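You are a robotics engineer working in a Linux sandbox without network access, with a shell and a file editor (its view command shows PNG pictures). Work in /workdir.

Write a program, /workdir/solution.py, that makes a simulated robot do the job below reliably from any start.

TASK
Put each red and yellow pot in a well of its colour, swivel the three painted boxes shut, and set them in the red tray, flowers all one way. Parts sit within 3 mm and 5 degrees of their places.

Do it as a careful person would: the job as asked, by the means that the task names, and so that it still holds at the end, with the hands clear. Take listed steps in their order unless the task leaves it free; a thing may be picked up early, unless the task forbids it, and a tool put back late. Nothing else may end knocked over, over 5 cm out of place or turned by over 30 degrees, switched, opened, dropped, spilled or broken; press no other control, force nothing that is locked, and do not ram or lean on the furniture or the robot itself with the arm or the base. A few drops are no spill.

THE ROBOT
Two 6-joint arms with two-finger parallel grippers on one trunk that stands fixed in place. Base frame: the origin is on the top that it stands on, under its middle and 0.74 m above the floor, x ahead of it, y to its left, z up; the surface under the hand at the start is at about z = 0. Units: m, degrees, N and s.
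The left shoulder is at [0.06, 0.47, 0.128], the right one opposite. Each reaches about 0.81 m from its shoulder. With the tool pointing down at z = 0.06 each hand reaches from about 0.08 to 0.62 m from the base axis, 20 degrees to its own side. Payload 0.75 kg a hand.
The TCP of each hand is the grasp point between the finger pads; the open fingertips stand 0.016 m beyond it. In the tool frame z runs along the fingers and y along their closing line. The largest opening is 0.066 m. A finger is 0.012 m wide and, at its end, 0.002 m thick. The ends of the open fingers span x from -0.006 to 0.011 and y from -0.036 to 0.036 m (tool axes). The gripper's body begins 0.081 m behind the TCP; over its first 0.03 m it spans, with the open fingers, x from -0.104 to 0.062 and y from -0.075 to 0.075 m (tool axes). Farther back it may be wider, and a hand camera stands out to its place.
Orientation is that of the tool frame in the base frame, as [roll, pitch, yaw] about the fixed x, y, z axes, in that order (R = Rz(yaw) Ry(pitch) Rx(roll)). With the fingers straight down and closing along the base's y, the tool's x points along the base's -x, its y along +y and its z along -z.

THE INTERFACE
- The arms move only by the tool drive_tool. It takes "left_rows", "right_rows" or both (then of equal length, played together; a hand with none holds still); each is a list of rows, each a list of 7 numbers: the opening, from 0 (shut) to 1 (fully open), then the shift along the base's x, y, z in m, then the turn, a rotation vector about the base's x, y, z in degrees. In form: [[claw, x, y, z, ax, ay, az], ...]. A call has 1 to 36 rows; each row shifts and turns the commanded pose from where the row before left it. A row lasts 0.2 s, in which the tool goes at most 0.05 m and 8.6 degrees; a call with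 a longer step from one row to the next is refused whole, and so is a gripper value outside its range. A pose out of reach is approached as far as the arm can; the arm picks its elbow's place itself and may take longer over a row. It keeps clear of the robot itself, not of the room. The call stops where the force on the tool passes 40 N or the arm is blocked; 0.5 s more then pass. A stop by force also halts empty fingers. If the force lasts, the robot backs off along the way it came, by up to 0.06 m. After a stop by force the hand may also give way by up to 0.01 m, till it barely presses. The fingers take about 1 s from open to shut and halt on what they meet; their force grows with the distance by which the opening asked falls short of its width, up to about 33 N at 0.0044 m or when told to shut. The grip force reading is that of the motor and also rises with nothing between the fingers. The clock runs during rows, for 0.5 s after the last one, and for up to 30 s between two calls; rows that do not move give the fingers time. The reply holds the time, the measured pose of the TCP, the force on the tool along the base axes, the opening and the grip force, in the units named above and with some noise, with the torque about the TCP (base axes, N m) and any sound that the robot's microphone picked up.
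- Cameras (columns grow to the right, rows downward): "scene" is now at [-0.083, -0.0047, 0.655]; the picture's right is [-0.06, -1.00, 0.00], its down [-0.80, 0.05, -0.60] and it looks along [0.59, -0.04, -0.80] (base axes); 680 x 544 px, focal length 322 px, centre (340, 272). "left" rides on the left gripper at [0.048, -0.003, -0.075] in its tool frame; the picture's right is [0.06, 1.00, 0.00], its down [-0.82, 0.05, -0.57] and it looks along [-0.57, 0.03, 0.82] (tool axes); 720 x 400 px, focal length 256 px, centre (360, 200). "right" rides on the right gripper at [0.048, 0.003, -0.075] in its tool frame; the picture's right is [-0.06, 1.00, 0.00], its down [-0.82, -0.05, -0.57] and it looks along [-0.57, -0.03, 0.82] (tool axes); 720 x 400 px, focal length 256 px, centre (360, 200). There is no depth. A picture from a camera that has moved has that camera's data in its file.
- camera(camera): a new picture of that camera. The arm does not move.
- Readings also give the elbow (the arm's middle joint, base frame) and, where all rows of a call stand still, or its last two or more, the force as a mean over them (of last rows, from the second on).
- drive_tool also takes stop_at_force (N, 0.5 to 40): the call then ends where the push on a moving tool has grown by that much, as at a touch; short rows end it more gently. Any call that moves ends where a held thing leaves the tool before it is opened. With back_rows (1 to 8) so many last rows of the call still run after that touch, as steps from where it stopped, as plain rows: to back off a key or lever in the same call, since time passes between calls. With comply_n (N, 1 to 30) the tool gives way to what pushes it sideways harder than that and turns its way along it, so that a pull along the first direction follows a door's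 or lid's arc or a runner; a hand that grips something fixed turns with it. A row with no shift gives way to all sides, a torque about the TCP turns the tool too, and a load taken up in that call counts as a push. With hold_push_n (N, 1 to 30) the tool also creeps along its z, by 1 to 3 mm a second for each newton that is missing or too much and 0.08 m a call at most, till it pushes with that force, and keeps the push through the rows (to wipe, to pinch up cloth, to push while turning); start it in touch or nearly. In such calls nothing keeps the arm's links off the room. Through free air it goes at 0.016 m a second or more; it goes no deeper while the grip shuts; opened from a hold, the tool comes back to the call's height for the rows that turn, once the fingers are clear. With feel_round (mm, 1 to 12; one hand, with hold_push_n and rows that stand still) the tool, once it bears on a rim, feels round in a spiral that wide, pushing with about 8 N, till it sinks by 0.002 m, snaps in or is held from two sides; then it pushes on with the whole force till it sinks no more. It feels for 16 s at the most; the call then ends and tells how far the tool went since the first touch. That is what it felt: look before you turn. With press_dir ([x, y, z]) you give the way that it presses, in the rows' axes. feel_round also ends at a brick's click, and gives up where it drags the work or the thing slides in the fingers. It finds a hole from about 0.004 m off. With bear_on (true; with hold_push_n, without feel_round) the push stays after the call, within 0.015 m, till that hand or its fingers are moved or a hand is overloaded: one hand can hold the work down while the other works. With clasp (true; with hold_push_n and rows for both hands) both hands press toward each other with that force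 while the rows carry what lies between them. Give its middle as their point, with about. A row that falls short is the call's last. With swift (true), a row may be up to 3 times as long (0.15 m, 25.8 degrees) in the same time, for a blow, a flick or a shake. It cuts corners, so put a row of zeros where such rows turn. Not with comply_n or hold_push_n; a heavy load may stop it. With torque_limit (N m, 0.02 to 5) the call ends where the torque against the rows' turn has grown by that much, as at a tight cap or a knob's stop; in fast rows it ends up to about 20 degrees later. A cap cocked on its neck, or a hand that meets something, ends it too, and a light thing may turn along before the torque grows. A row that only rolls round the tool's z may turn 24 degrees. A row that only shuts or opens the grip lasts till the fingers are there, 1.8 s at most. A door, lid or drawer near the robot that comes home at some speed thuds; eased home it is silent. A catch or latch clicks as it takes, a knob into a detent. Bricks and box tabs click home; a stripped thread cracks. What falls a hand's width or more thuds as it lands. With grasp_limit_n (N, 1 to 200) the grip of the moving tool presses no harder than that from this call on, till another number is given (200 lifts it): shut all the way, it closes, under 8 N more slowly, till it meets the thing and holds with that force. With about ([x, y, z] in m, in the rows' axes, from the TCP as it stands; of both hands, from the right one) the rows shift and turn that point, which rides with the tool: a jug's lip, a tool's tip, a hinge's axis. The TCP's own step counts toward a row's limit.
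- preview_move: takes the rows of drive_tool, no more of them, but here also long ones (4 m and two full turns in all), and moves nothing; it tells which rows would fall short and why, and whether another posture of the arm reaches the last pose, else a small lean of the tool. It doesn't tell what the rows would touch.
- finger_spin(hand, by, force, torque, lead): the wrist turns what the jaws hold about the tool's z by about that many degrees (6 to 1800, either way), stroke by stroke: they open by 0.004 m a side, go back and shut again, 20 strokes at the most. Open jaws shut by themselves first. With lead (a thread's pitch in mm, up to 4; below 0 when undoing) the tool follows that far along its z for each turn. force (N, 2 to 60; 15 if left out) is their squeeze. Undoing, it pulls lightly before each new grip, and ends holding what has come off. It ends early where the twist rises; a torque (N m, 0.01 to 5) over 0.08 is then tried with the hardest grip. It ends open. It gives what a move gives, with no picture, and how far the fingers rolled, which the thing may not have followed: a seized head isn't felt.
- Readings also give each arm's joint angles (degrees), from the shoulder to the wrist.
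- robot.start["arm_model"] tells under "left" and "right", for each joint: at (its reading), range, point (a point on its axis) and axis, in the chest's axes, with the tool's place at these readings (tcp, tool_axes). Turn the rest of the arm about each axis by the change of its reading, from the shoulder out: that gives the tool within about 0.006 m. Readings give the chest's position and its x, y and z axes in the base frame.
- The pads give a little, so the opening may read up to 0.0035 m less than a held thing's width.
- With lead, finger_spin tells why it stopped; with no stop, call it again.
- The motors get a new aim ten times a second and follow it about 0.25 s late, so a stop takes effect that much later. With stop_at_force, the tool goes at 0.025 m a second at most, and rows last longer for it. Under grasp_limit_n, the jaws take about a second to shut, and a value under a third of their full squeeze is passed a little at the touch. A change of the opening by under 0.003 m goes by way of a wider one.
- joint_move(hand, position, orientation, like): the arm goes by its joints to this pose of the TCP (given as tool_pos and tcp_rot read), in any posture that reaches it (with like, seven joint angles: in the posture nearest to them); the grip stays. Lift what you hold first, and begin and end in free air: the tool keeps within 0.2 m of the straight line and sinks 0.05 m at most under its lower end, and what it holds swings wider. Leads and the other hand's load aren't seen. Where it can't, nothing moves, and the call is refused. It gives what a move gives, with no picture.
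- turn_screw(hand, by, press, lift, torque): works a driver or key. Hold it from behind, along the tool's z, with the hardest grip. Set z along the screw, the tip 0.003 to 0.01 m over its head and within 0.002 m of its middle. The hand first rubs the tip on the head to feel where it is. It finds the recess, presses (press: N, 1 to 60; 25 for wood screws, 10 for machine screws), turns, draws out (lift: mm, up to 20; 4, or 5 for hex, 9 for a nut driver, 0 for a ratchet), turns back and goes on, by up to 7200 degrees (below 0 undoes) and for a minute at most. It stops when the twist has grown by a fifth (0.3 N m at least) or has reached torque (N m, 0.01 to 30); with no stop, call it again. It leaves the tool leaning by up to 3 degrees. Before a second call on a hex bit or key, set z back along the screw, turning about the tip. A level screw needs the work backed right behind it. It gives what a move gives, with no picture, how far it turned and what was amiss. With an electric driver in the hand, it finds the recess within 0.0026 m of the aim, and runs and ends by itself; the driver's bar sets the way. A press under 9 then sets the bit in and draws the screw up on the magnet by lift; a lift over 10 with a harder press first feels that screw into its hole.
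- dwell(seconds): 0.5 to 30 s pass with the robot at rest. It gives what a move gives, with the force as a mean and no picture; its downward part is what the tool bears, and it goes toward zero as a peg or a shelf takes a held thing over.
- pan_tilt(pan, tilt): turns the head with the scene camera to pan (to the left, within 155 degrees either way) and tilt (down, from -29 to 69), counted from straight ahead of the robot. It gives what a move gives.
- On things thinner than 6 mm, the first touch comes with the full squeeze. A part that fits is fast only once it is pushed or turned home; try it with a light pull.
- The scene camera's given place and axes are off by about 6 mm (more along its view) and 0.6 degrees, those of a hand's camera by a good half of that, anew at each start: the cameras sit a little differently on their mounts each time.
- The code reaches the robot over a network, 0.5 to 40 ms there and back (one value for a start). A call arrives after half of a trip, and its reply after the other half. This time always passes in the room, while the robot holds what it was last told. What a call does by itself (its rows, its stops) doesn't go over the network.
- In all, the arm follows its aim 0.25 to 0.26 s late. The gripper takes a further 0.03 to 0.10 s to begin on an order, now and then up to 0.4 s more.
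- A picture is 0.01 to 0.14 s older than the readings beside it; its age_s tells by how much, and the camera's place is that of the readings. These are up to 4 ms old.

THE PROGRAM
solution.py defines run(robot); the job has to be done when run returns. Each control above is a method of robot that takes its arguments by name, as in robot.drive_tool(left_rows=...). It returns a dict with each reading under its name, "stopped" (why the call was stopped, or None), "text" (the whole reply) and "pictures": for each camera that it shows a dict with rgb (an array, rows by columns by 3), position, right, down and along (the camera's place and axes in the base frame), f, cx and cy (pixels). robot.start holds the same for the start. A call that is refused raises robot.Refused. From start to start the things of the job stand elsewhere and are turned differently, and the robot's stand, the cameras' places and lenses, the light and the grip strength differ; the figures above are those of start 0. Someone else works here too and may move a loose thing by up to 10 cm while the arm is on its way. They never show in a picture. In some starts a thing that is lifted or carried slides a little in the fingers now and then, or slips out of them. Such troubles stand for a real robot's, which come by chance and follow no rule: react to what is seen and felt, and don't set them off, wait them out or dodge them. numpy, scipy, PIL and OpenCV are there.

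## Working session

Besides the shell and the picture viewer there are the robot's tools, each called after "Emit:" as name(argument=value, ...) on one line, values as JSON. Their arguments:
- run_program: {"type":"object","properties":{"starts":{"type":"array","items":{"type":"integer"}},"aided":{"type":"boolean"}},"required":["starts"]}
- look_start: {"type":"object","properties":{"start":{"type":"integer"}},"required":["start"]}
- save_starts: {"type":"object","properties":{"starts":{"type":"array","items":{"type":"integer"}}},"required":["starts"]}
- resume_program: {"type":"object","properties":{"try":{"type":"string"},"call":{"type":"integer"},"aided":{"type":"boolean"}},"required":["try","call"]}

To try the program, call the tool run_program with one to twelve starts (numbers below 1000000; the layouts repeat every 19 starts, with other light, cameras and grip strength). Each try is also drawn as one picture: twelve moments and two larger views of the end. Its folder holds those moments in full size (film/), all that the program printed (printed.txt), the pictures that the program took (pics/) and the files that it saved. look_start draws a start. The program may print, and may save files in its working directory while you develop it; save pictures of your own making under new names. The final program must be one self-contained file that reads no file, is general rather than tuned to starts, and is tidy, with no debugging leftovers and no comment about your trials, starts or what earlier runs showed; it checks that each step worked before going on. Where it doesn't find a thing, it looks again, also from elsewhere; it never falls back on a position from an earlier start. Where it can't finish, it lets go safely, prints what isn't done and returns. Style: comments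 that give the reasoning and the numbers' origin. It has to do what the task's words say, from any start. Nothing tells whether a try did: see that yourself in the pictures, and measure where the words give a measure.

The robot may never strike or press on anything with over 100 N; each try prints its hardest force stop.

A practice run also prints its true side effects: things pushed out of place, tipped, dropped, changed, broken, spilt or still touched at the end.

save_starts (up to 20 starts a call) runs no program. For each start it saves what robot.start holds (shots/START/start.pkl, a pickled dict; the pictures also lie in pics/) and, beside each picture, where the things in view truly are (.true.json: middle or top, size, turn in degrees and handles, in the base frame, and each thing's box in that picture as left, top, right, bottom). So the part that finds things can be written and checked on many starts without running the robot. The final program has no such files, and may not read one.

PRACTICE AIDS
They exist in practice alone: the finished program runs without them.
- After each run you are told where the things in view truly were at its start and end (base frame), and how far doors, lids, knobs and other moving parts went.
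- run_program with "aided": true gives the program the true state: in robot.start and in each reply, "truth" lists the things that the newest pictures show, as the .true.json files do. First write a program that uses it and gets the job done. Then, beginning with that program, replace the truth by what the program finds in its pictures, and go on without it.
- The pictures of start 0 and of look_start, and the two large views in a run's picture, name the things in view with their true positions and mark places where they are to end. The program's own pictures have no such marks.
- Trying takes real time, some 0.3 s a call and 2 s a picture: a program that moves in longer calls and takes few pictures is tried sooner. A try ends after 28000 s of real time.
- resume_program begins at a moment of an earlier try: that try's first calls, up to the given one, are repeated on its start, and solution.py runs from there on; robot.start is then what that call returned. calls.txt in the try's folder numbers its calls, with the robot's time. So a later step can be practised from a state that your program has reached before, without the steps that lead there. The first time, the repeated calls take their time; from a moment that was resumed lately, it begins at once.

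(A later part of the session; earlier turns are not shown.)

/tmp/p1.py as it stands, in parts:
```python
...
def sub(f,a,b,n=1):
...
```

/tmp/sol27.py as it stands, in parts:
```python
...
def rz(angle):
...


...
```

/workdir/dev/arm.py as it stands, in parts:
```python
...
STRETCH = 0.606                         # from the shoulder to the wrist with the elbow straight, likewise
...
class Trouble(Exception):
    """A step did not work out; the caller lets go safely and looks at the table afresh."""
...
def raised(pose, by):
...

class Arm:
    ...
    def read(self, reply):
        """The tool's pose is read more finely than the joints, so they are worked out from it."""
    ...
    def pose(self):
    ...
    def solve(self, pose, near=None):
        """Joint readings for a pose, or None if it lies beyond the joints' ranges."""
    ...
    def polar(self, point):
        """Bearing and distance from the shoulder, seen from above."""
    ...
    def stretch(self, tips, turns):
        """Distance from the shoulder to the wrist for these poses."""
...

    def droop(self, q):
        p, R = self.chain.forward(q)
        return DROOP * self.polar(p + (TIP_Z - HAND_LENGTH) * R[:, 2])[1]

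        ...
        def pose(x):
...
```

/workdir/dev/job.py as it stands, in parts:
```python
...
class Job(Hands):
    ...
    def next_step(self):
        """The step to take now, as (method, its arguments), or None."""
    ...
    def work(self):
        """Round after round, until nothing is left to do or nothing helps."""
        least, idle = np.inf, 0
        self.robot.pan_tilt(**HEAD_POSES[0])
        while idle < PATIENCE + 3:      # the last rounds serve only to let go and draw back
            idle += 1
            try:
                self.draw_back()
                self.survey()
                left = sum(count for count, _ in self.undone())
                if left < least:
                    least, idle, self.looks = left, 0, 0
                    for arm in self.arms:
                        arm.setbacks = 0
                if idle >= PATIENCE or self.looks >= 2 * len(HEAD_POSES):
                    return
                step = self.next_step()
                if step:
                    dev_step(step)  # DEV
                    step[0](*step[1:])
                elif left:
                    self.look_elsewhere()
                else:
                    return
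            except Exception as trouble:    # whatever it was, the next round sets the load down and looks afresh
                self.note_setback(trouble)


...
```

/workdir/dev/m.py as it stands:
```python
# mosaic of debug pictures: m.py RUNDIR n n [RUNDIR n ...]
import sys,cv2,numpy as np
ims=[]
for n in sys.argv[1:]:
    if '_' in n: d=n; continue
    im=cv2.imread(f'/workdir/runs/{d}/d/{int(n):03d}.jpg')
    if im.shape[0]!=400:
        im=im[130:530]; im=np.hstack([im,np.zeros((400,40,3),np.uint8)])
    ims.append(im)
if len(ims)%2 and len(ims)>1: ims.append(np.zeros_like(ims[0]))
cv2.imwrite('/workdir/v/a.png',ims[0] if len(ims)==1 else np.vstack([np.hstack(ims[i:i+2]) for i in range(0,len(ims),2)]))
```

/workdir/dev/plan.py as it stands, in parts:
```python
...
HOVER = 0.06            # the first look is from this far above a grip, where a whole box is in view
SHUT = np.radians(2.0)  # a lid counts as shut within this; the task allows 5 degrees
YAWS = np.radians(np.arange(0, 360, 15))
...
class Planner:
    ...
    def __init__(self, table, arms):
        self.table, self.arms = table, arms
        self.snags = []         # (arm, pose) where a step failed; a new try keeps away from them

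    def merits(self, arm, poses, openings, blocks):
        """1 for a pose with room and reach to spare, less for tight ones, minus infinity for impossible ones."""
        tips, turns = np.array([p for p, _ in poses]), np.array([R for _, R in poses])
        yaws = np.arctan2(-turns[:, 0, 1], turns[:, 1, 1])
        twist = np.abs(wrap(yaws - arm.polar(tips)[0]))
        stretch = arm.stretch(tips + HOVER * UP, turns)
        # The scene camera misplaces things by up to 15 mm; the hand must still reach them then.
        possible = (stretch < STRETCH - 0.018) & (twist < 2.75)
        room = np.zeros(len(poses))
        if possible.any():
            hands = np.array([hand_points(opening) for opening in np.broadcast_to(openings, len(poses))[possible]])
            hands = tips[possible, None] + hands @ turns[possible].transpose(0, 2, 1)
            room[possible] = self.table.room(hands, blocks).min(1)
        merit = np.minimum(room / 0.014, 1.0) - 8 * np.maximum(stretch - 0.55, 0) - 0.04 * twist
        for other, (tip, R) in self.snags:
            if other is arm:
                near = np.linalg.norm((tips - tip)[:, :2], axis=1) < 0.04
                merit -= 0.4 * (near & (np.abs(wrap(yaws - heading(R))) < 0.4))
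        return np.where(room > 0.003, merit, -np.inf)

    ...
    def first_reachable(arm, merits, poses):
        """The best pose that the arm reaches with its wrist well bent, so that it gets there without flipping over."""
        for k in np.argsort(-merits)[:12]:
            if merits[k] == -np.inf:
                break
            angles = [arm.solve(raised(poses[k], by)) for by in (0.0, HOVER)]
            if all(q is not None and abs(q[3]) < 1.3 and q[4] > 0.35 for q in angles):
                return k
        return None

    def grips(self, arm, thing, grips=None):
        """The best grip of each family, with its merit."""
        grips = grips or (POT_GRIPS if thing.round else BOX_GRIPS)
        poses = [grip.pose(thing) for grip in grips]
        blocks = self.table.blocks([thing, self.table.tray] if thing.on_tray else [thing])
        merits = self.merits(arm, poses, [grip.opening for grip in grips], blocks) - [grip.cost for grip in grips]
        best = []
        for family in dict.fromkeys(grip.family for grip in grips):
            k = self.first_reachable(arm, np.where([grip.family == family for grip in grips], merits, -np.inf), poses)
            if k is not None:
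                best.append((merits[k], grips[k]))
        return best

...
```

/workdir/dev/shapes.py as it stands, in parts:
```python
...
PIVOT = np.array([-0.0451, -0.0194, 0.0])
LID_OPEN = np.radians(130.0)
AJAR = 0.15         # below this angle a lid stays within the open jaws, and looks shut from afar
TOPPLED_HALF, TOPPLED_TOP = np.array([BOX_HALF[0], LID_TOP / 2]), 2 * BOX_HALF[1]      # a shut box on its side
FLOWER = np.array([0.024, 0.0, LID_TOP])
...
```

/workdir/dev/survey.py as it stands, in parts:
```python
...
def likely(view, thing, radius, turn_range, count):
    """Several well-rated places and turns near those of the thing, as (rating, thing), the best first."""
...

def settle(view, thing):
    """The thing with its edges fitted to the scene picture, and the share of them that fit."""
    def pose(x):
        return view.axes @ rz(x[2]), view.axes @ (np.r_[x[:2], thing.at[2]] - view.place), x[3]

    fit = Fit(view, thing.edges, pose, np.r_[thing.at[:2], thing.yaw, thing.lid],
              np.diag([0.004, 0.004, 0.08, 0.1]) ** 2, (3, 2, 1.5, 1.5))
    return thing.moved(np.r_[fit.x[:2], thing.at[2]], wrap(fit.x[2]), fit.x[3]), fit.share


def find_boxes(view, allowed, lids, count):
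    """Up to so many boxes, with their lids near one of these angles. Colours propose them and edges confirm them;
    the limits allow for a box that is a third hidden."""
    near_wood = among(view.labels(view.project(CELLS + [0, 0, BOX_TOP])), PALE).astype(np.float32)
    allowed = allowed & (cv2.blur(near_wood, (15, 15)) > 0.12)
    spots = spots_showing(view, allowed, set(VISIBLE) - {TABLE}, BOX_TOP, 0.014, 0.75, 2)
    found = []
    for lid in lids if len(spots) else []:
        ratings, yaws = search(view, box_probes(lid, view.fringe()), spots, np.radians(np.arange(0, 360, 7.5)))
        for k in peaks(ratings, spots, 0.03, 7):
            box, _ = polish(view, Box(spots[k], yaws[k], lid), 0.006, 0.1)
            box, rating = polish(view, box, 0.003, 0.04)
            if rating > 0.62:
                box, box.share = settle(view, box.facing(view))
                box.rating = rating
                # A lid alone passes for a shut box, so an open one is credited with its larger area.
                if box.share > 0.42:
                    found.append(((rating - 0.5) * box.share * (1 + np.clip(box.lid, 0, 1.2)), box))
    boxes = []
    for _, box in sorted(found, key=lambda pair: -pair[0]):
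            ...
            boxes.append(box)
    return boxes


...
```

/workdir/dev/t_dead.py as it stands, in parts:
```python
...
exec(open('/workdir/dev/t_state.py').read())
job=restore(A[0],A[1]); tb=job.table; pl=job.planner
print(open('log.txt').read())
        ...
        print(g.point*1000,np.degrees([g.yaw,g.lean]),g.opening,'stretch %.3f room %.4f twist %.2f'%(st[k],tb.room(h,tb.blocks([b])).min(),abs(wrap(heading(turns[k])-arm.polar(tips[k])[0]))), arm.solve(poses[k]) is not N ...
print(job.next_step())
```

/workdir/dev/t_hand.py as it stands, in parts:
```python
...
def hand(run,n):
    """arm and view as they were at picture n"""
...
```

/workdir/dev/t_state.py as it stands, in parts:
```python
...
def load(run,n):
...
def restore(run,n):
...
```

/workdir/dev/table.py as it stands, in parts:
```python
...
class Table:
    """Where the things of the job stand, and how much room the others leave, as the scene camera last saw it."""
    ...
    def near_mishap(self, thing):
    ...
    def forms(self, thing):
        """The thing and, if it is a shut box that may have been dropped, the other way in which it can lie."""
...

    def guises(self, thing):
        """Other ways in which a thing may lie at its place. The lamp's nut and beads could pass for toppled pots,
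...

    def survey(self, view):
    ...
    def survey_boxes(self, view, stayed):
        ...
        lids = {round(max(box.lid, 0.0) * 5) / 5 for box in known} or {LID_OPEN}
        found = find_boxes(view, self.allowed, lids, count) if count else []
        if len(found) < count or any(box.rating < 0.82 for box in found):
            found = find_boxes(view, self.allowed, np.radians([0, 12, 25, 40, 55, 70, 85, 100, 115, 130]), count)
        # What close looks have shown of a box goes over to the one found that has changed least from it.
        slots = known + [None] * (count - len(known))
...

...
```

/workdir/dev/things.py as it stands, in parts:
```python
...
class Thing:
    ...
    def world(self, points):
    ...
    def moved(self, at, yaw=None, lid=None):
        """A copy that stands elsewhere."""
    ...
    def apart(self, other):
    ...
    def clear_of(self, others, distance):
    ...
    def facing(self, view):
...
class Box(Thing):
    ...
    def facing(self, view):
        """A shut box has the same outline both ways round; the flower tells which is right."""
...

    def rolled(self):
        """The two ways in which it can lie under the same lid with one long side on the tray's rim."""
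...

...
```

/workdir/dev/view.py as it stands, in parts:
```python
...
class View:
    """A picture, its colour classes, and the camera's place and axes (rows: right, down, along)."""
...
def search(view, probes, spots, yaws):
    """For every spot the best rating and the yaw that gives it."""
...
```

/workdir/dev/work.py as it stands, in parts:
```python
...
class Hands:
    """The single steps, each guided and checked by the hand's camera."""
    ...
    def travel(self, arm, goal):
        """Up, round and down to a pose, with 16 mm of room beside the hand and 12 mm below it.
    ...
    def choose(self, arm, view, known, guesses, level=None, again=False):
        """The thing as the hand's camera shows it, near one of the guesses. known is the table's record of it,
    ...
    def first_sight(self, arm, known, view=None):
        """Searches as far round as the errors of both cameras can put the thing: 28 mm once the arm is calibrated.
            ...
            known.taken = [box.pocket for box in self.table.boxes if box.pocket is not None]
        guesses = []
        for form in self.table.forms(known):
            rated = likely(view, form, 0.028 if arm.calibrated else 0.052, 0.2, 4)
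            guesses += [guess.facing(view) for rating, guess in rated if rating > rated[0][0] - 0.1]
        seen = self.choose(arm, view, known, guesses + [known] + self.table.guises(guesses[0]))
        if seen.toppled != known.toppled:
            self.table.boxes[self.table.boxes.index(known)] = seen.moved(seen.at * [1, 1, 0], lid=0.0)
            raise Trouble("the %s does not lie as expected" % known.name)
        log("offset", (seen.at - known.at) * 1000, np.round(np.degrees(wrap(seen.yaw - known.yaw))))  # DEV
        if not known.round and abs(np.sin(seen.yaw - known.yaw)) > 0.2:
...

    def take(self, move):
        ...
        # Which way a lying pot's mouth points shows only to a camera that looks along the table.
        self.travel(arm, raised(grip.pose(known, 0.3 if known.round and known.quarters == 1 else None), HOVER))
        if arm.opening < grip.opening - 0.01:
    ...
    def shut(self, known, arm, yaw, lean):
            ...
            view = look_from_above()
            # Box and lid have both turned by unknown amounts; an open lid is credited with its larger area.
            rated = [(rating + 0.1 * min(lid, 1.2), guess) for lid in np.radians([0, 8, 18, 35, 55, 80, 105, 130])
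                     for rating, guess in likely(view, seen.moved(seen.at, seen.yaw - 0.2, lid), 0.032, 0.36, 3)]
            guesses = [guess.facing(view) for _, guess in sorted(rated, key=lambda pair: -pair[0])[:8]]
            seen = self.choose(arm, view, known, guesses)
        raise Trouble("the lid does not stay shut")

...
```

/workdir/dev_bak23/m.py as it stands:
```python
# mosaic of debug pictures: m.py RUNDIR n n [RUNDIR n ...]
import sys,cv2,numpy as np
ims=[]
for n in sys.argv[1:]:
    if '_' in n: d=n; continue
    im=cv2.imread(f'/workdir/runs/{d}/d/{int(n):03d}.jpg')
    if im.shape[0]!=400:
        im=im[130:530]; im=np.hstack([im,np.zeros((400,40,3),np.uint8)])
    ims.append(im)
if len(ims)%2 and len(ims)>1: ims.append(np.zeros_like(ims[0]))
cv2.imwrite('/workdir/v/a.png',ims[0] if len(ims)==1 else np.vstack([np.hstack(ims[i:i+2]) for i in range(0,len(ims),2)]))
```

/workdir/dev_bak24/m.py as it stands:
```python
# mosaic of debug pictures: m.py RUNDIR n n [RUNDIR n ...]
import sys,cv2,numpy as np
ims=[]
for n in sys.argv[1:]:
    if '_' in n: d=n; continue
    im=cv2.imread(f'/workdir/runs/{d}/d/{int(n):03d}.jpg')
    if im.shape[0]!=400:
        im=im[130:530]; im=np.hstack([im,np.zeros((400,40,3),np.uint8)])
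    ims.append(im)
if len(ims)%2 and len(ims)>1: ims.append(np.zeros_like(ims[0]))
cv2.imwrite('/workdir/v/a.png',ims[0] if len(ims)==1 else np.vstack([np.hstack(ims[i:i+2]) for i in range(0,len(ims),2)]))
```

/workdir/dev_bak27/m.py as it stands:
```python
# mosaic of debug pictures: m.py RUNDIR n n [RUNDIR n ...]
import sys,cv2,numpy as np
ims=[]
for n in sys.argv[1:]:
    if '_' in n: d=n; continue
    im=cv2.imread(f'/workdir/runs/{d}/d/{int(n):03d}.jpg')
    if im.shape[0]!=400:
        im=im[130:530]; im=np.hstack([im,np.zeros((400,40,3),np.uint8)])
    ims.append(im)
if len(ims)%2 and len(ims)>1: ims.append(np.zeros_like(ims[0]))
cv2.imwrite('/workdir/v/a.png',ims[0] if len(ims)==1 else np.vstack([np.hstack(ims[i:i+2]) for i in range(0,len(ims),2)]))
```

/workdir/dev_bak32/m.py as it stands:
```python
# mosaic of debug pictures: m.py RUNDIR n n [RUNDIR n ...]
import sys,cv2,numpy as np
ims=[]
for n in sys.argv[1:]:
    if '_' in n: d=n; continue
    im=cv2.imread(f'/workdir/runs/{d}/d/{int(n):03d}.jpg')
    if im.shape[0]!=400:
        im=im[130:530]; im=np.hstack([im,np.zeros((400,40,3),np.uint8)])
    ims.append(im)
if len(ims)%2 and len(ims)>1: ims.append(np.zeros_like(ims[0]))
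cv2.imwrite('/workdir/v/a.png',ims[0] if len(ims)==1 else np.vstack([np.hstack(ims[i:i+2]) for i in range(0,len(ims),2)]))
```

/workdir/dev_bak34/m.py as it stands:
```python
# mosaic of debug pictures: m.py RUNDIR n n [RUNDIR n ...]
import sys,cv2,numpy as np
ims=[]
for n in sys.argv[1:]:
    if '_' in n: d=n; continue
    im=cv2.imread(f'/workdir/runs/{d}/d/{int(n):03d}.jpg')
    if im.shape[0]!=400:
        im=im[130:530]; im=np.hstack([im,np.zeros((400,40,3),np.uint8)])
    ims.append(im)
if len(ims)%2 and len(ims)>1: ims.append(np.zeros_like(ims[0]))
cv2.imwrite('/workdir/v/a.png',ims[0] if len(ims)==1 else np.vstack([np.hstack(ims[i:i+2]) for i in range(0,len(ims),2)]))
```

```bash
cd /workdir/dev; python3 m.py 038_start4025 88 89 98 112 038_start4023 104 107 109 110 >/dev/null
```

```text
(no output)
```

View /workdir/v/a.png

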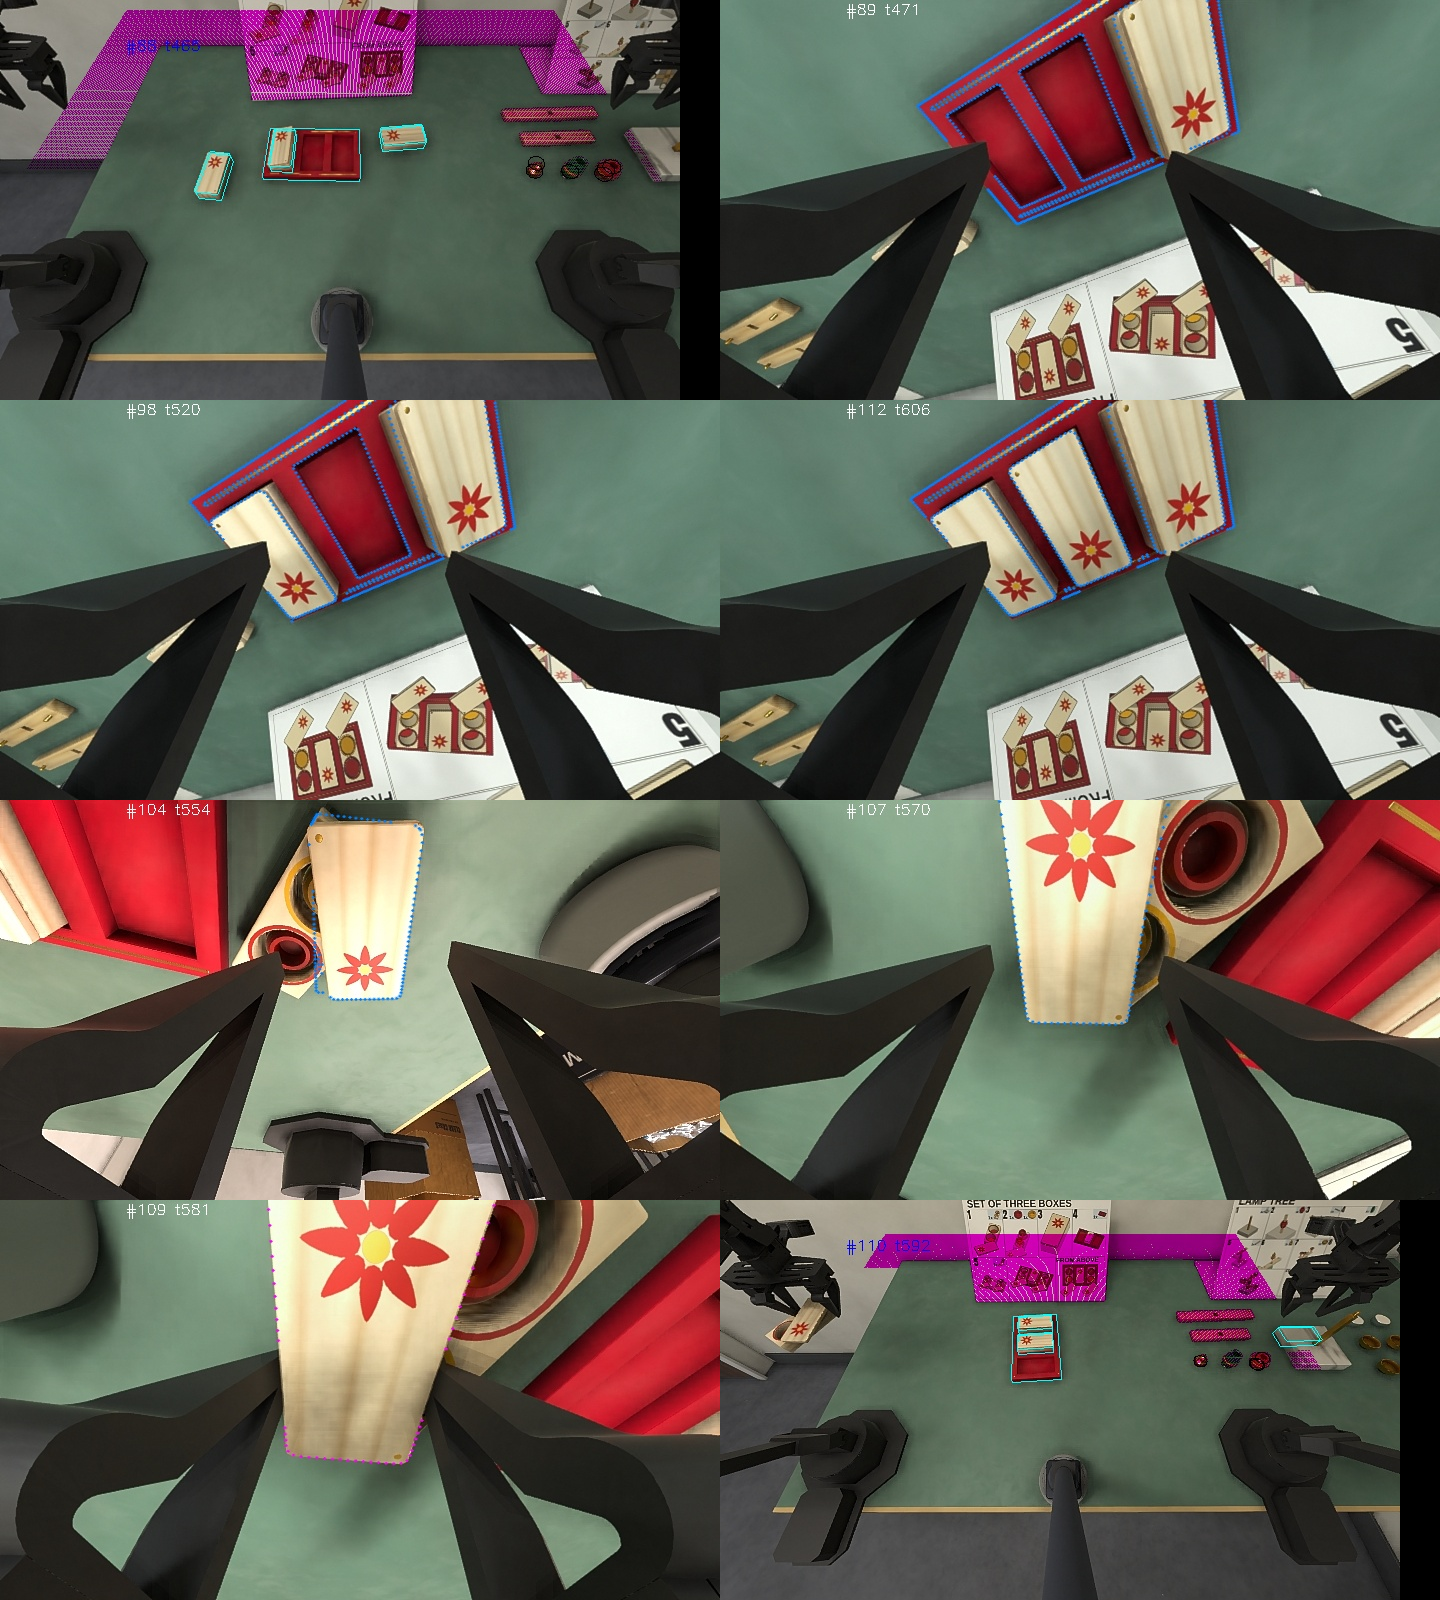

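```bash
cd /workdir/dev; cat exp_topple.py t_over.py; cat geo.py top.py; sed -n 236,244p work.py
```

```text
def run(robot):
    dev_start(robot)
    robot.start["pictures"] = {s: robot.camera(camera=s)["pictures"][s] for s in ("left", "right")}
    job = Job(robot)
    table = job.table
    for arm in job.arms: arm.parked = True
    table.tray = Tray([0.379, 0.127, 0.0], np.radians(-91))
    def full(at, yaw):
        b = Box(at, np.radians(yaw)); b.filled = {RED: True, YELLOW: True}; b.shut = True
        return b
    table.boxes = [full([0.379, 0.127, 0], 89), full([0.311, 0.127, 0], 89)]
    for b in table.boxes:
        table.relate(b); b.seated = b.confirmed = True
    table.unseen = [full([0.227, 0.002, 0], -27)]
    table.mishaps = [np.array([0.39, 0.056, 0.0])]
    job.work()
    undone = ["%d %s" % item for item in job.undone()]
    print("Not done: " + "; ".join(undone) if undone else "Done.")
# look_over pictures again: lift and tilt of each box, with and without the rolled guesses
exec(open('/workdir/dev/t_hand.py').read())
log = lambda *a: None
dev_fit = lambda *a: None
for run in sorted(sum((glob.glob('/workdir/runs/%s*' % p) for p in sys.argv[1:]), [])):
    run = os.path.basename(run)
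    if not os.path.exists(f'/workdir/runs/{run}/log.txt'): continue
    for t in open(f'/workdir/runs/{run}/log.txt').read().split('STEP ')[1:]:
        if not t.startswith('look_over'): continue
        F = [(int(m[1]), m[2], np.array(m[3].split(), float)) for m in re.finditer(r'fit #(\d+) (\S+) share \S+ n \d+ \[(.*)\]', t.split('SURVEY')[0])]
        old = [np.array(m.split(), float) for m in re.findall(r'seat check \[(.*?)\]', t.split('SURVEY')[0])]
        if len(F) < 2 or not F[0][1].startswith('tray'): continue
        arm, view, r = hand(run, F[0][0]); arm.calibrated = True
        h = Hands.__new__(Hands); h.table = Table(); x = F[0][2]
        h.table.tray = Tray([x[0] / 1000, x[1] / 1000, 0], np.radians(x[2]))
        for _, _, x in F[1:]:
            k = min(range(3), key=lambda i: np.linalg.norm(h.table.tray.pocket(i)[:2] - x[:2] / 1000))
            b = Box(h.table.tray.pocket(k), np.radians(x[2])); b.shut = True; h.table.relate(b); h.table.boxes.append(b)
        if any(b.pocket is None for b in h.table.boxes): continue
        try: tray = h.first_sight(arm, h.table.tray, view)
        except Trouble: continue
        top = rectangle(BOX_HALF, LID_TOP)
        for box, o in zip(h.table.boxes, old):
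            e = box.following(h.table.tray, tray); e.lid, e.yaw_spread = 0.0, 0.012; out = []
            for gs in ([e], [e] + e.rolled()):
                try: seen = h.choose(arm, view, box, gs, level=False)
                except Trouble: out += [np.nan] * 5; continue
                miss = (top @ seen.turn.T + seen.at - tray.at) @ tray.turn - tray.local(e.world(top))
                out += [(miss[:, 2] + np.roll(miss[:, 2], 1)).max() * 500, np.linalg.norm(miss.mean(0)[:2]) * 1000, np.degrees((rz(-seen.yaw) @ seen.tilt)[0]), np.degrees(seen.lid), seen.share * 100]
            print(run[:3], run[9:], F[0][0], '%.1f' % ((o + np.roll(o, 1)).max() / 2), ' '.join('%.1f' % v for v in out), flush=True)
# ---- Rotations and kinematics ----

UP = np.array([0.0, 0.0, 1.0])


def unit(v):
    return np.asarray(v, float) / np.linalg.norm(v)


def rotvec(R):
    return Rotation.from_matrix(R).as_rotvec()


def turn(vector):
    return Rotation.from_rotvec(vector).as_matrix()


def rz(angle):
    c, s = np.cos(angle), np.sin(angle)
    return np.array([[c, -s, 0.0], [s, c, 0.0], [0.0, 0.0, 1.0]])


def wrap(angle):
    return (angle + np.pi) % (2 * np.pi) - np.pi
"""Fills three swivel-lid boxes with red and yellow pots, shuts them, and sets them in the tray, flowers one way.

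The job runs in rounds. Both arms draw back, the scene camera surveys the table, and the planner picks one step:
a pot into a well, a lid shut, a box into a pocket, or something carried aside to make room or to hand it over.
Since every round starts from a new picture, a thing that was moved or dropped is simply found again.

The scene camera is good to a centimetre or two and the joint readings to a few millimetres, while a pocket leaves
1.3 mm. So each step is guided and checked by the hand's own camera: the parts' edges are fitted to its picture,
and the same fits teach the errors of the arm's readings. Units are metres and radians unless a name says otherwise.
"""
import copy
import functools
import itertools

import cv2
import numpy as np
from scipy.linalg import block_diag
from scipy.ndimage import map_coordinates
from scipy.spatial.transform import Rotation
        move.arm.trim(hover(target), tolerance)
        return anchor, target

    def carry_aside(self, move):
        self.take(move)
        self.set_down(move.arm, move.target)

    def turn_up(self, move):
        """Give a pot a quarter turn toward upright: the hand takes it leaning one way and lets go leaning the other."""
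```

```bash
cd /workdir; mkdir -p dev_bak38 && cp dev/*.py dev/*.sh dev_bak38/; cd dev; python3 - <<'E'
exec(open('/tmp/p1.py').read())
sub('shapes.py','''LID_OPEN = np.radians(130.0)
''','''LID_OPEN = np.radians(130.0)
LIDS = np.radians([0, 12, 25, 40, 55, 70, 85, 100, 115, 130])       # near enough to each other for an edge fit
''')
sub('things.py','''    def rolled(self):''','''    def other_lids(self):
        """The boxes for which it may have been mistaken: with the same body, or with the same lid."""
        ways = []
        for lid in LIDS[np.abs(LIDS - self.lid) > 2 * AJAR]:
            yaw = self.yaw + self.lid - lid
            ways += [self.moved(self.at, lid=lid), self.moved(self.world(PIVOT) - rz(yaw) @ PIVOT, yaw, lid)]
        for way in ways:
            way.handicap = 12
        return ways

    def unchanged(self, old):
        """Whether it stands like the other, as far as the two cameras' errors let that be told."""
        return self.apart(old) < 0.025 and np.cos(self.yaw - old.yaw) > 0.95 and abs(self.lid - old.lid) < AJAR

    def rolled(self):''')
sub('survey.py','''def settle(view, thing):''','''def likeliest(view, boxes, radius, turn_range):
    """The eight best guesses near these boxes, whose lids differ. An open lid is credited with its larger area."""
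    rated = [(rating + 0.1 * min(box.lid, 1.2), guess)
             for box in boxes for rating, guess in likely(view, box, radius, turn_range, 3)]
    return [guess.facing(view) for _, guess in sorted(rated, key=lambda pair: -pair[0])[:8]]


def settle(view, thing):''')
sub('survey.py','def find_boxes(view, allowed, lids, count):','def find_boxes(view, allowed, lids, count, known):')
sub('survey.py','''                # A lid alone passes for a shut box, so an open one is credited with its larger area.
                if box.share > 0.42:
                    found.append(((rating - 0.5) * box.share * (1 + np.clip(box.lid, 0, 1.2)), box))''','''                # A lid alone passes for a shut box, and so does a filled box whose lid is seen against the wall.
                # So an open box is credited with its larger area, and one that stands as it is known counts double.
                credit = (1 + np.clip(box.lid, 0, 1.2)) * (1 + any(box.unchanged(old) for old in known))
                if box.share > 0.42:
                    found.append(((rating - 0.5) * box.share * credit, box))''')
sub('table.py','''        found = find_boxes(view, self.allowed, lids, count) if count else []
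        if len(found) < count or any(box.rating < 0.82 for box in found):
            found = find_boxes(view, self.allowed, np.radians([0, 12, 25, 40, 55, 70, 85, 100, 115, 130]), count)
''','''        found = find_boxes(view, self.allowed, lids, count, known) if count else []
        if len(found) < count or any(box.rating < 0.82 for box in found):
            found = find_boxes(view, self.allowed, LIDS, count, known)
        # The lamp's marble base has a faint likeness to a box. So a faint one counts only where a box was or fell.
        found = [box for box in found
                 if box.rating > 0.75 or len(known) < count or self.near_mishap(box) or not box.clear_of(known, 0.15)]
''')
sub('table.py','''    def guises(self, thing):''','''    def lid_in_doubt(self, thing):
        """Only a box that is wide open can't be mistaken, or one that was seen shut and has not fallen since."""
        if thing not in self.boxes or thing.seated or thing.toppled:
            return False
        return self.near_mishap(thing) if thing.shut else thing.lid < LID_OPEN - 2 * AJAR

    def guises(self, thing):''')
sub('work.py','''        guesses = []
        for form in self.table.forms(known):
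            rated = likely(view, form, 0.028 if arm.calibrated else 0.052, 0.2, 4)
            guesses += [guess.facing(view) for rating, guess in rated if rating > rated[0][0] - 0.1]
        seen = self.choose(arm, view, known, guesses + [known] + self.table.guises(guesses[0]))
        if seen.toppled != known.toppled:
            self.table.boxes[self.table.boxes.index(known)] = seen.moved(seen.at * [1, 1, 0], lid=0.0)
            raise Trouble("the %s does not lie as expected" % known.name)
''','''        radius, guesses = 0.028 if arm.calibrated else 0.052, []
        for form in self.table.forms(known):
            rated = likely(view, form, radius, 0.2, 4)
            guesses += [guess.facing(view) for rating, guess in rated if rating > rated[0][0] - 0.1]
        guesses.append(known)
        if self.table.lid_in_doubt(known):
            guesses += likeliest(view, known.other_lids(), radius, 0.2)
        seen = self.choose(arm, view, known, guesses + self.table.guises(guesses[0]))
        if seen.toppled != known.toppled:
            self.table.boxes[self.table.boxes.index(known)] = seen.moved(seen.at * [1, 1, 0], lid=0.0)
            raise Trouble("the %s does not lie as expected" % known.name)
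        if known in self.table.boxes and not known.toppled and abs(seen.lid - known.lid) > 2 * AJAR:
            known.at[:2], known.yaw, known.lid, known.shut = seen.at[:2], seen.yaw, seen.lid, False
            raise Trouble("a lid does not stand as expected")
''')
sub('work.py','''            # Box and lid have both turned by unknown amounts; an open lid is credited with its larger area.
            rated = [(rating + 0.1 * min(lid, 1.2), guess) for lid in np.radians([0, 8, 18, 35, 55, 80, 105, 130])
                     for rating, guess in likely(view, seen.moved(seen.at, seen.yaw - 0.2, lid), 0.032, 0.36, 3)]
            guesses = [guess.facing(view) for _, guess in sorted(rated, key=lambda pair: -pair[0])[:8]]
            seen = self.choose(arm, view, known, guesses)
''','''            # Box and lid have both turned, by unknown amounts.
            boxes = [seen.moved(seen.at, seen.yaw - 0.2, lid) for lid in LIDS]
            seen = self.choose(arm, view, known, likeliest(view, boxes, 0.032, 0.36))
''')
# reach
sub('arm.py','''    def droop(self, q):''','''    def above(self, pose, height):
        """The pose raised, and drawn in toward the shoulder if it would else stretch the arm to its limit."""
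        tip, R = raised(pose, height)
        return tip - max(self.stretch(tip, R) - STRETCH + 0.008, 0.0) * rz(self.polar(tip)[0])[:, 0], R

    def droop(self, q):''')
sub('work.py','''self.travel(arm, raised(grip.pose(known, 0.3 if known.round and known.quarters == 1 else None), HOVER))''','''self.travel(arm, arm.above(grip.pose(known, 0.3 if known.round and known.quarters == 1 else None), HOVER))''')
sub('plan.py','''        self.snags = []         # (arm, pose) where a step failed; a new try keeps away from them

    def merits(self, arm, poses, openings, blocks):''','''        self.snags = []         # (arm, pose) where a step failed; a new try keeps away from them
        self.stuck = False      # with no other way left, a grip at the very end of the reach is tried

    def merits(self, arm, poses, openings, blocks, spare=SPARE):''')
sub('plan.py','''        # The scene camera misplaces things by up to 15 mm; the hand must still reach them then.
        possible = (stretch < STRETCH - 0.018) & (twist < 2.75)''','''        possible = (stretch < STRETCH - spare) & (twist < 2.75)''')
sub('plan.py','''SHUT = np''','''SPARE = 0.018           # of the reach, since the scene camera misplaces things by up to 15 mm
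SHUT = np''')
sub('plan.py','''            angles = [arm.solve(raised(poses[k], by)) for by in (0.0, HOVER)]''','''            angles = [arm.solve(pose) for pose in (poses[k], arm.above(poses[k], HOVER))]''')
sub('plan.py','''        merits = self.merits(arm, poses, [grip.opening for grip in grips], blocks) - [grip.cost for grip in grips]
''','''        spare = -0.006 if self.stuck else SPARE      # down at the grip the arm is stretched 12 mm less than above it
        merits = self.merits(arm, poses, [grip.opening for grip in grips], blocks, spare)
        merits -= [grip.cost for grip in grips]
''')
sub('job.py','''                step = self.next_step()
''','''                self.planner.stuck = self.looks > 0
                step = self.next_step()
''')
E
./build.sh; sed -i 's/^job=restore(A\[0\],A\[1\]); tb=job.table; pl=job.planner/&; pl.stuck=True/; s/^print(job.next_step())/st=job.next_step(); print(st and describe(st))/' t_dead.py; python3 t_dead.py 038_start4021 66 | grep -v stretch;  for n in 21 28 53 57 60 67; do python3 t_state.py 038_start4021 $n | head -2 | cut -c1-230; done
```

```text
2612 ../solution.py
    0 SURVEY #1 cpu 9 b(389,266,115,l0RYS|0.99 0.88) b(169,170,-5,l0RYS|1.00 0.87) b(625,-226,132,l130RY|0.80 0.47) t(334,16,5|0.00 0.00)

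box [ 624.7 -226.1    0. ] [131.5 130. ] sweep room 0.024000000208616257
left push None grips []
right push None grips [(np.float64(-0.37), array([-28. ,   0. ,  17.5]), array([  0., -32.])), (np.float64(-0.07), array([28. ,  0. , 17.5]), array([180.,  20.])), (np.float64(0.04), array([-0. ,  0. , 17.5]), array([180.,  32.]))]
carry_aside right box (625,-226)->(516,-256) merit 0.87 grip x-0 z18 yaw 180 lean 32 open 63
    0 SURVEY #1 cpu 9 b(159,181,15,l123|0.98 0.64) b(384,256,140,l131R|0.97 0.65) b(622,-234,140,l128R|0.74 0.49) r(196,-130|1.00 0.86) y(461,-140|0.96 0.89) y(457,-49|0.94 0.89) y(451,-296|0.91 0.92) t(334,16,5|0.00 0.00)
 fill right yellow pot (461,-140)->(640,-249) merit 2.01 grip x0 z8 yaw 45 lean 24 open 48 0.23025131225585938
    0 SURVEY #1 cpu 3 b(384,256,140,l130R|0.95 0.66) b(161,182,13,l126|0.96 0.64) b(615,-224,141,l12RY|0.92 0.56) r(196,-130|1.00 0.85) y(457,-49|0.96 0.92) y(451,-296|0.91 0.91) t(334,16,5|0.00 0.00)
 fill left red pot (196,-130)->(183,188) merit 1.65 grip x0 z8 yaw 285 lean 24 open 48 0.17514753341674805
    0 SURVEY #1 cpu 3 b(383,256,140,l128RY|0.97 0.62) b(169,170,-5,l0RYS|1.00 0.88) b(614,-223,140,l13RY|0.92 0.62) t(334,16,5|0.00 0.00)
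 shut [383.2 256. ] left -2.94 0.0 0.1070246696472168
    0 SURVEY #1 cpu 3 b(388,265,115,l0RYS|1.00 0.87) b(169,170,-5,l0RYS|1.00 0.86) b(615,-225,142,l12RY|0.92 0.59) t(334,16,5|0.00 0.00)
 shut [ 615.  -224.8] right 0.42 0.26 0.021157264709472656
    0 SURVEY #1 cpu 2 b(169,170,-5,l0RYS|1.00 0.87) b(388,265,115,l0RYS|1.00 0.87) b(611,-229,141,l-1RY|0.91 0.64) t(334,16,5|0.00 0.00)
 shut [ 611.3 -229.2] right 0.41 0.26 0.05115365982055664
    0 SURVEY #1 cpu 9 b(387,267,116,l0RYS|1.00 0.90) b(169,171,-7,l0RYS|1.00 0.79) b(623,-223,132,l129RY|0.81 0.51) t(334,18,5|0.00 0.00)
 shut [ 623.4 -223.2] right 0.41 0.52 0.04372000694274902
```

```bash
cd /workdir/dev; cat > t_replay.py <<'E'
# replays a run's surveys with the table's memory: t_replay.py RUN first last
import sys; A=sys.argv[1:]; __name__='t'
exec(open('/workdir/dev/t_state.py').read())
import glob
job=restore(A[0],A[1]); tb=job.table
for f in sorted(glob.glob(f'/workdir/runs/{A[0]}/d/*.pkl')):
    n=int(os.path.basename(f)[:3])
    if not int(A[1])<n<=int(A[2]): continue
    r,pic=load(A[0],n)
    if r['side']!='scene': continue
    v=View(pic); tb.survey(v)
    print(n,' '.join('b(%.0f,%.0f,%.0f,l%.0f|%.2f)'%(*b.at[:2]*1000,*np.degrees([b.yaw,b.lid]),getattr(b,'rating',0)) for b in tb.boxes))
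E
python3 t_replay.py 038_start4021 21 68; python3 t_replay.py 038_start4023 105 120
cat > t_lids.py <<'E'
# first looks at boxes again, with the lid in doubt: which hypothesis wins?
exec(open('/workdir/dev/t_hand.py').read())
log = lambda *a: None
dev_fit = lambda *a: None
def again(run,n,at,yaw,lid,shut,others=(),tray=None):
    arm, view, r = hand(run, n); arm.calibrated = True
    h = Hands.__new__(Hands); h.table = Table(); b=Box([at[0]/1000,at[1]/1000,0],*np.radians([yaw,lid])); b.shut=shut
    h.table.boxes=[b]+list(others); h.table.mishaps=[b.at.copy()]; h.table.strangers=[]; t0=time.time()
    try: s=h.first_sight(arm,b,view); out='ok (%.0f,%.0f,%.0f,l%.1f) %.2f'%(*s.at[:2]*1000,*np.degrees([s.yaw,s.lid]),s.share)
    except Trouble as t: out='%s (%.0f,%.0f,%.0f,l%.1f)'%(t,*b.at[:2]*1000,*np.degrees([b.yaw,b.lid]))
    return out+' %.1fs'%(time.time()-t0)
if len(sys.argv)==1:
    print(again('038_start4021',58,(615,-225),142,12,False))
    print(again('038_start4021',61,(611,-229),141,-1,False))
    print(again('038_start4023',104,(173,47),116,0,True))
    print(again('038_start4023',106,(174,48),116,2,False))
E
python3 t_lids.py
```

```text
28 b(384,256,140,l130|0.98) b(159,181,15,l122|0.97) b(622,-232,140,l127|0.76)
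35 b(160,181,15,l123|0.98) b(384,256,140,l131|0.97) b(620,-231,139,l131|0.76)
42 b(161,182,16,l128|0.97) b(384,256,140,l131|0.98) b(620,-231,139,l131|0.77)
49 b(161,182,16,l128|0.97) b(383,256,140,l128|0.98) b(620,-231,139,l131|0.77)
53 b(383,256,140,l129|0.99) b(620,-231,139,l131|0.76) b(169,170,-5,l2|1.00)
57 b(169,170,-5,l2|1.00) b(620,-231,139,l131|0.77) b(388,265,115,l2|1.00)
60 b(169,170,-5,l2|1.00) b(388,265,115,l2|1.00) b(620,-231,139,l131|0.76)
64 b(388,265,115,l2|1.00) b(169,170,-5,l2|1.00) b(625,-226,131,l130|0.80)
66 b(389,266,115,l4|0.99) b(169,170,-5,l2|1.00) b(625,-226,132,l130|0.80)
67 b(387,267,116,l1|1.00) b(169,171,-7,l3|1.00) b(623,-223,132,l129|0.81)
68 b(384,262,116,l1|1.00) b(166,168,-5,l1|1.00) b(622,-228,132,l131|0.80)
110 b(356,70,94,l0|0.00) b(423,74,94,l0|0.00)
114 b(356,70,94,l0|0.00) b(423,74,94,l0|0.00)
117 b(356,70,94,l0|0.00) b(424,74,94,l0|0.00)
120 b(356,70,94,l0|0.00) b(424,74,94,l0|0.00)
a lid does not stand as expected (623,-233,138,l130.5) 0.8s
a lid does not stand as expected (620,-228,138,l130.3) 0.7s
a lid does not stand as expected (199,61,73,l40.0) 0.8s
a lid does not stand as expected (196,58,70,l39.7) 0.8s
```

```bash
cd /workdir/dev; cat >> t_lids.py <<'E'
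for run in sorted(sum((glob.glob('/workdir/runs/%s*' % p) for p in sys.argv[1:]), [])):
    run = os.path.basename(run)
    if not os.path.exists(f'/workdir/runs/{run}/log.txt'): continue
    last=None
    for t in open(f'/workdir/runs/{run}/log.txt').read().split('SURVEY ')[1:]:
        m=re.search(r'STEP (seat|carry_aside) \w+ box \((-?\d+),(-?\d+)\)',t); f=re.search(r'fit #(\d+) box share (\S+) n \d+ \[(.*)\]',t)
        if not (m and f): continue
        B=[np.array(x,float) for x in re.findall(r'b\((-?\d+),(-?\d+),(-?\d+),l(-?\d+)',t.split('\n')[0])]
        k=int(np.argmin([np.hypot(b[0]-int(m[2]),b[1]-int(m[3])) for b in B])); b=B.pop(k)
        if b[3]>20: continue
        out=again(run,int(f[1]),b[:2],b[2],b[3],True,[Box([o[0]/1000,o[1]/1000,0],*np.radians(o[2:])) for o in B])
        x=np.array(f[3].split(),float)
        print('OK' if out.startswith('ok') else 'DIFF',run,f[1],out,'was',x[:4],f[2],flush=True)
E
(timeout 550 python3 t_lids.py 033 036 037 038 027 > /tmp/lids.txt 2>&1 &) ; timeout 550 python3 t_over.py 038 037 036 > /tmp/over.txt 2>&1; sleep 100; grep -c OK /tmp/lids.txt; grep -v ^OK /tmp/lids.txt; awk '$5>4.5 || $10>4.5' /tmp/over.txt
```

```text
150
DIFF 033_start3006 110 the box does not lie as expected (389,9,18,l0.0) 0.9s was [376.8  15.3  22.3   0.3] 0.53
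DIFF 033_start3006 114 the box does not lie as expected (396,11,20,l0.0) 0.8s was [395.7  15.7  22.9   0.1] 0.37
DIFF 033_start3006 116 the box is not where it was (419,105,22,l0.0) 0.9s was [405.   98.7  21.9  -0.8] 0.39
DIFF 033_start3006 121 the box is not where it was (419,106,22,l0.0) 0.8s was [403.2 109.1  19.1   0.7] 0.57
DIFF 037_start4012 72 the box is not where it was (357,113,22,l0.0) 1.2s was [343.8 110.5  21.9  -0.4] 0.98
DIFF 037_start4012 77 the box is not where it was (341,76,-122,l0.0) 0.8s was [ 332.6   74.7 -122.1    0.1] 0.94
DIFF 037_start4017 74 the box is not where it was (359,176,178,l0.0) 1.2s was [353.3 174.5 179.7  -0.2] 0.98
DIFF 037_start4017 78 the box is not where it was (401,144,32,l0.0) 1.1s was [397.7 144.6  32.5  -0.2] 0.93
DIFF 037_start4018 90 the box is not where it was (311,109,-23,l0.0) 1.2s was [300.2 105.5 -22.6  -0. ] 0.96
DIFF 037_start4018 136 the box is not where it was (436,-83,25,l12.0) 1.1s was [424.8 -92.4  21.9   1.7] 0.41
DIFF 037_start4019 75 the box has been turned (225,136,-102,l0.0) 0.8s was [ 225.1  143.  -107.6    0.8] 0.69
036 4009 81 4.6 4.9 2.7 3.1 0.1 90.9 4.9 2.7 3.1 0.1 90.9
036 4009 95 4.8 4.9 2.8 2.8 0.0 90.8 4.9 2.8 2.8 0.0 90.8
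037 4013 83 15.3 16.7 1.5 -9.2 -1.1 91.5 16.7 1.5 -9.2 -1.1 91.5
037 4013 89 8.8 11.1 2.7 -14.5 -0.6 100.0 11.1 2.7 -14.5 -0.6 100.0
037 4013 125 12.1 16.4 10.0 0.5 0.6 89.2 5.4 2.5 -2.8 3.5 77.7
037 4013 141 1.4 1.7 1.2 -0.2 0.6 100.0 5.6 10.0 -7.1 6.2 97.6
037 4017 87 7.7 8.7 0.7 2.4 -0.5 96.8 8.7 0.7 2.4 -0.5 96.8
037 4017 96 7.7 7.7 1.8 1.2 -0.1 92.6 7.7 1.8 1.2 -0.1 92.6
037 4017 105 6.1 5.8 2.0 0.8 -0.0 86.2 5.8 2.0 0.8 -0.0 86.2
037 4018 106 11.2 8.5 2.4 8.5 1.1 74.7 11.3 4.0 14.3 5.1 98.7
038 4022 105 14.2 14.2 1.9 -17.7 0.4 94.4 14.2 1.9 -17.7 0.4 94.4
038 4023 94 13.6 13.7 1.8 -17.5 0.7 95.1 13.7 1.8 -17.5 0.7 95.1
038 4025 89 6.2 6.2 1.8 2.4 -0.1 88.7 6.2 1.8 2.4 -0.1 88.7
038 4025 98 6.8 6.8 2.2 0.3 -0.1 89.7 12.3 3.5 -16.1 0.3 100.0
038 4025 112 6.3 6.3 2.1 1.4 -0.1 85.3 11.8 3.6 -15.8 0.2 98.5
```

```bash
cd /workdir/dev; sed -e 's/for gs in (\[e\], \[e\] + e.rolled()):/for gs in ([e], e.rolled()[:1], e.rolled()[1:]):/' t_over.py > /tmp/t_over3.py; timeout 570 python3 /tmp/t_over3.py 038 037 036 033 027 > /tmp/over3.txt; python3 - <<'E'
import numpy as np
for l in open('/tmp/over3.txt'):
    w=l.split(); v=np.array(w[4:],float).reshape(3,5)
    roll=[r for r in v[1:] if abs(r[2])>7 and r[4]>v[0,4]-3]
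    if v[0,0]>4 or roll: print(*w[:3],v[0],'|',*roll)
print(len(open('/tmp/over3.txt').readlines()))
E
```

```text
027 2002 69 [  4.3   2.6  -0.1   0.2 100. ] |
027 2002 78 [ 4.7  2.9  2.3 -0.1 90.9] |
027 2002 87 [ 4.5  2.6  2.  -0.3 93.6] |
027 2011 88 [ 6.3  3.3  2.8 -0.4 90.8] |
027 2011 97 [ 5.3  3.2  3.2 -0.7 90.8] |
027 2011 97 [ 4.4  3.4 -3.2  0.5 89.6] |
033 3000 90 [ 4.1  2.   0.   0.  98.9] |
033 3004 92 [ 4.5  2.   3.8  0.4 92.1] |
033 3008 106 [ 5.2  2.5 -1.6  0.3 95.6] |
036 4009 72 [ 4.3  1.8  1.  -0.2 98.9] |
036 4009 81 [ 4.9  2.7  3.1  0.1 90.9] |
036 4009 95 [ 4.9  2.8  2.8  0.  90.8] |
037 4013 83 [16.7  1.5 -9.2 -1.1 91.5] | [ 18.1   1.7 -11.2  -1.1  93.6]
037 4013 89 [ 11.1   2.7 -14.5  -0.6 100. ] | [ 12.    2.8 -15.9  -0.5 100. ] [ 10.    2.6 -12.1  -0.6  98.9]
037 4013 125 [16.4 10.   0.5  0.6 89.2] |
037 4013 141 [  1.7   1.2  -0.2   0.6 100. ] | [ 5.6 10.  -7.1  6.2 97.6]
037 4017 87 [ 8.7  0.7  2.4 -0.5 96.8] |
037 4017 96 [ 7.7  1.8  1.2 -0.1 92.6] |
037 4017 105 [ 5.8  2.   0.8 -0.  86.2] |
037 4018 106 [ 8.5  2.4  8.5  1.1 74.7] | [ 8.9  2.8  8.1  0.8 77.2] [11.3  4.  14.3  5.1 98.7]
038 4022 105 [ 14.2   1.9 -17.7   0.4  94.4] | [ 15.1   2.3 -18.1   0.6  93.1] [ 13.7   1.8 -17.4   0.4  94.4]
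038 4023 94 [ 13.7   1.8 -17.5   0.7  95.1] |
038 4025 89 [ 6.2  1.8  2.4 -0.1 88.7] | [ 14.4   3.6 -17.    0.1  98.5] [ 12.    4.1 -15.8  -0.3  98.5]
038 4025 98 [ 6.8  2.2  0.3 -0.1 89.7] | [ 12.3   3.5 -16.1   0.3 100. ]
038 4025 112 [ 6.3  2.1  1.4 -0.1 85.3] | [ 11.8   3.6 -15.8   0.2  98.5] [  1.4   6.8 -10.4   0.5  95.6]
274
```

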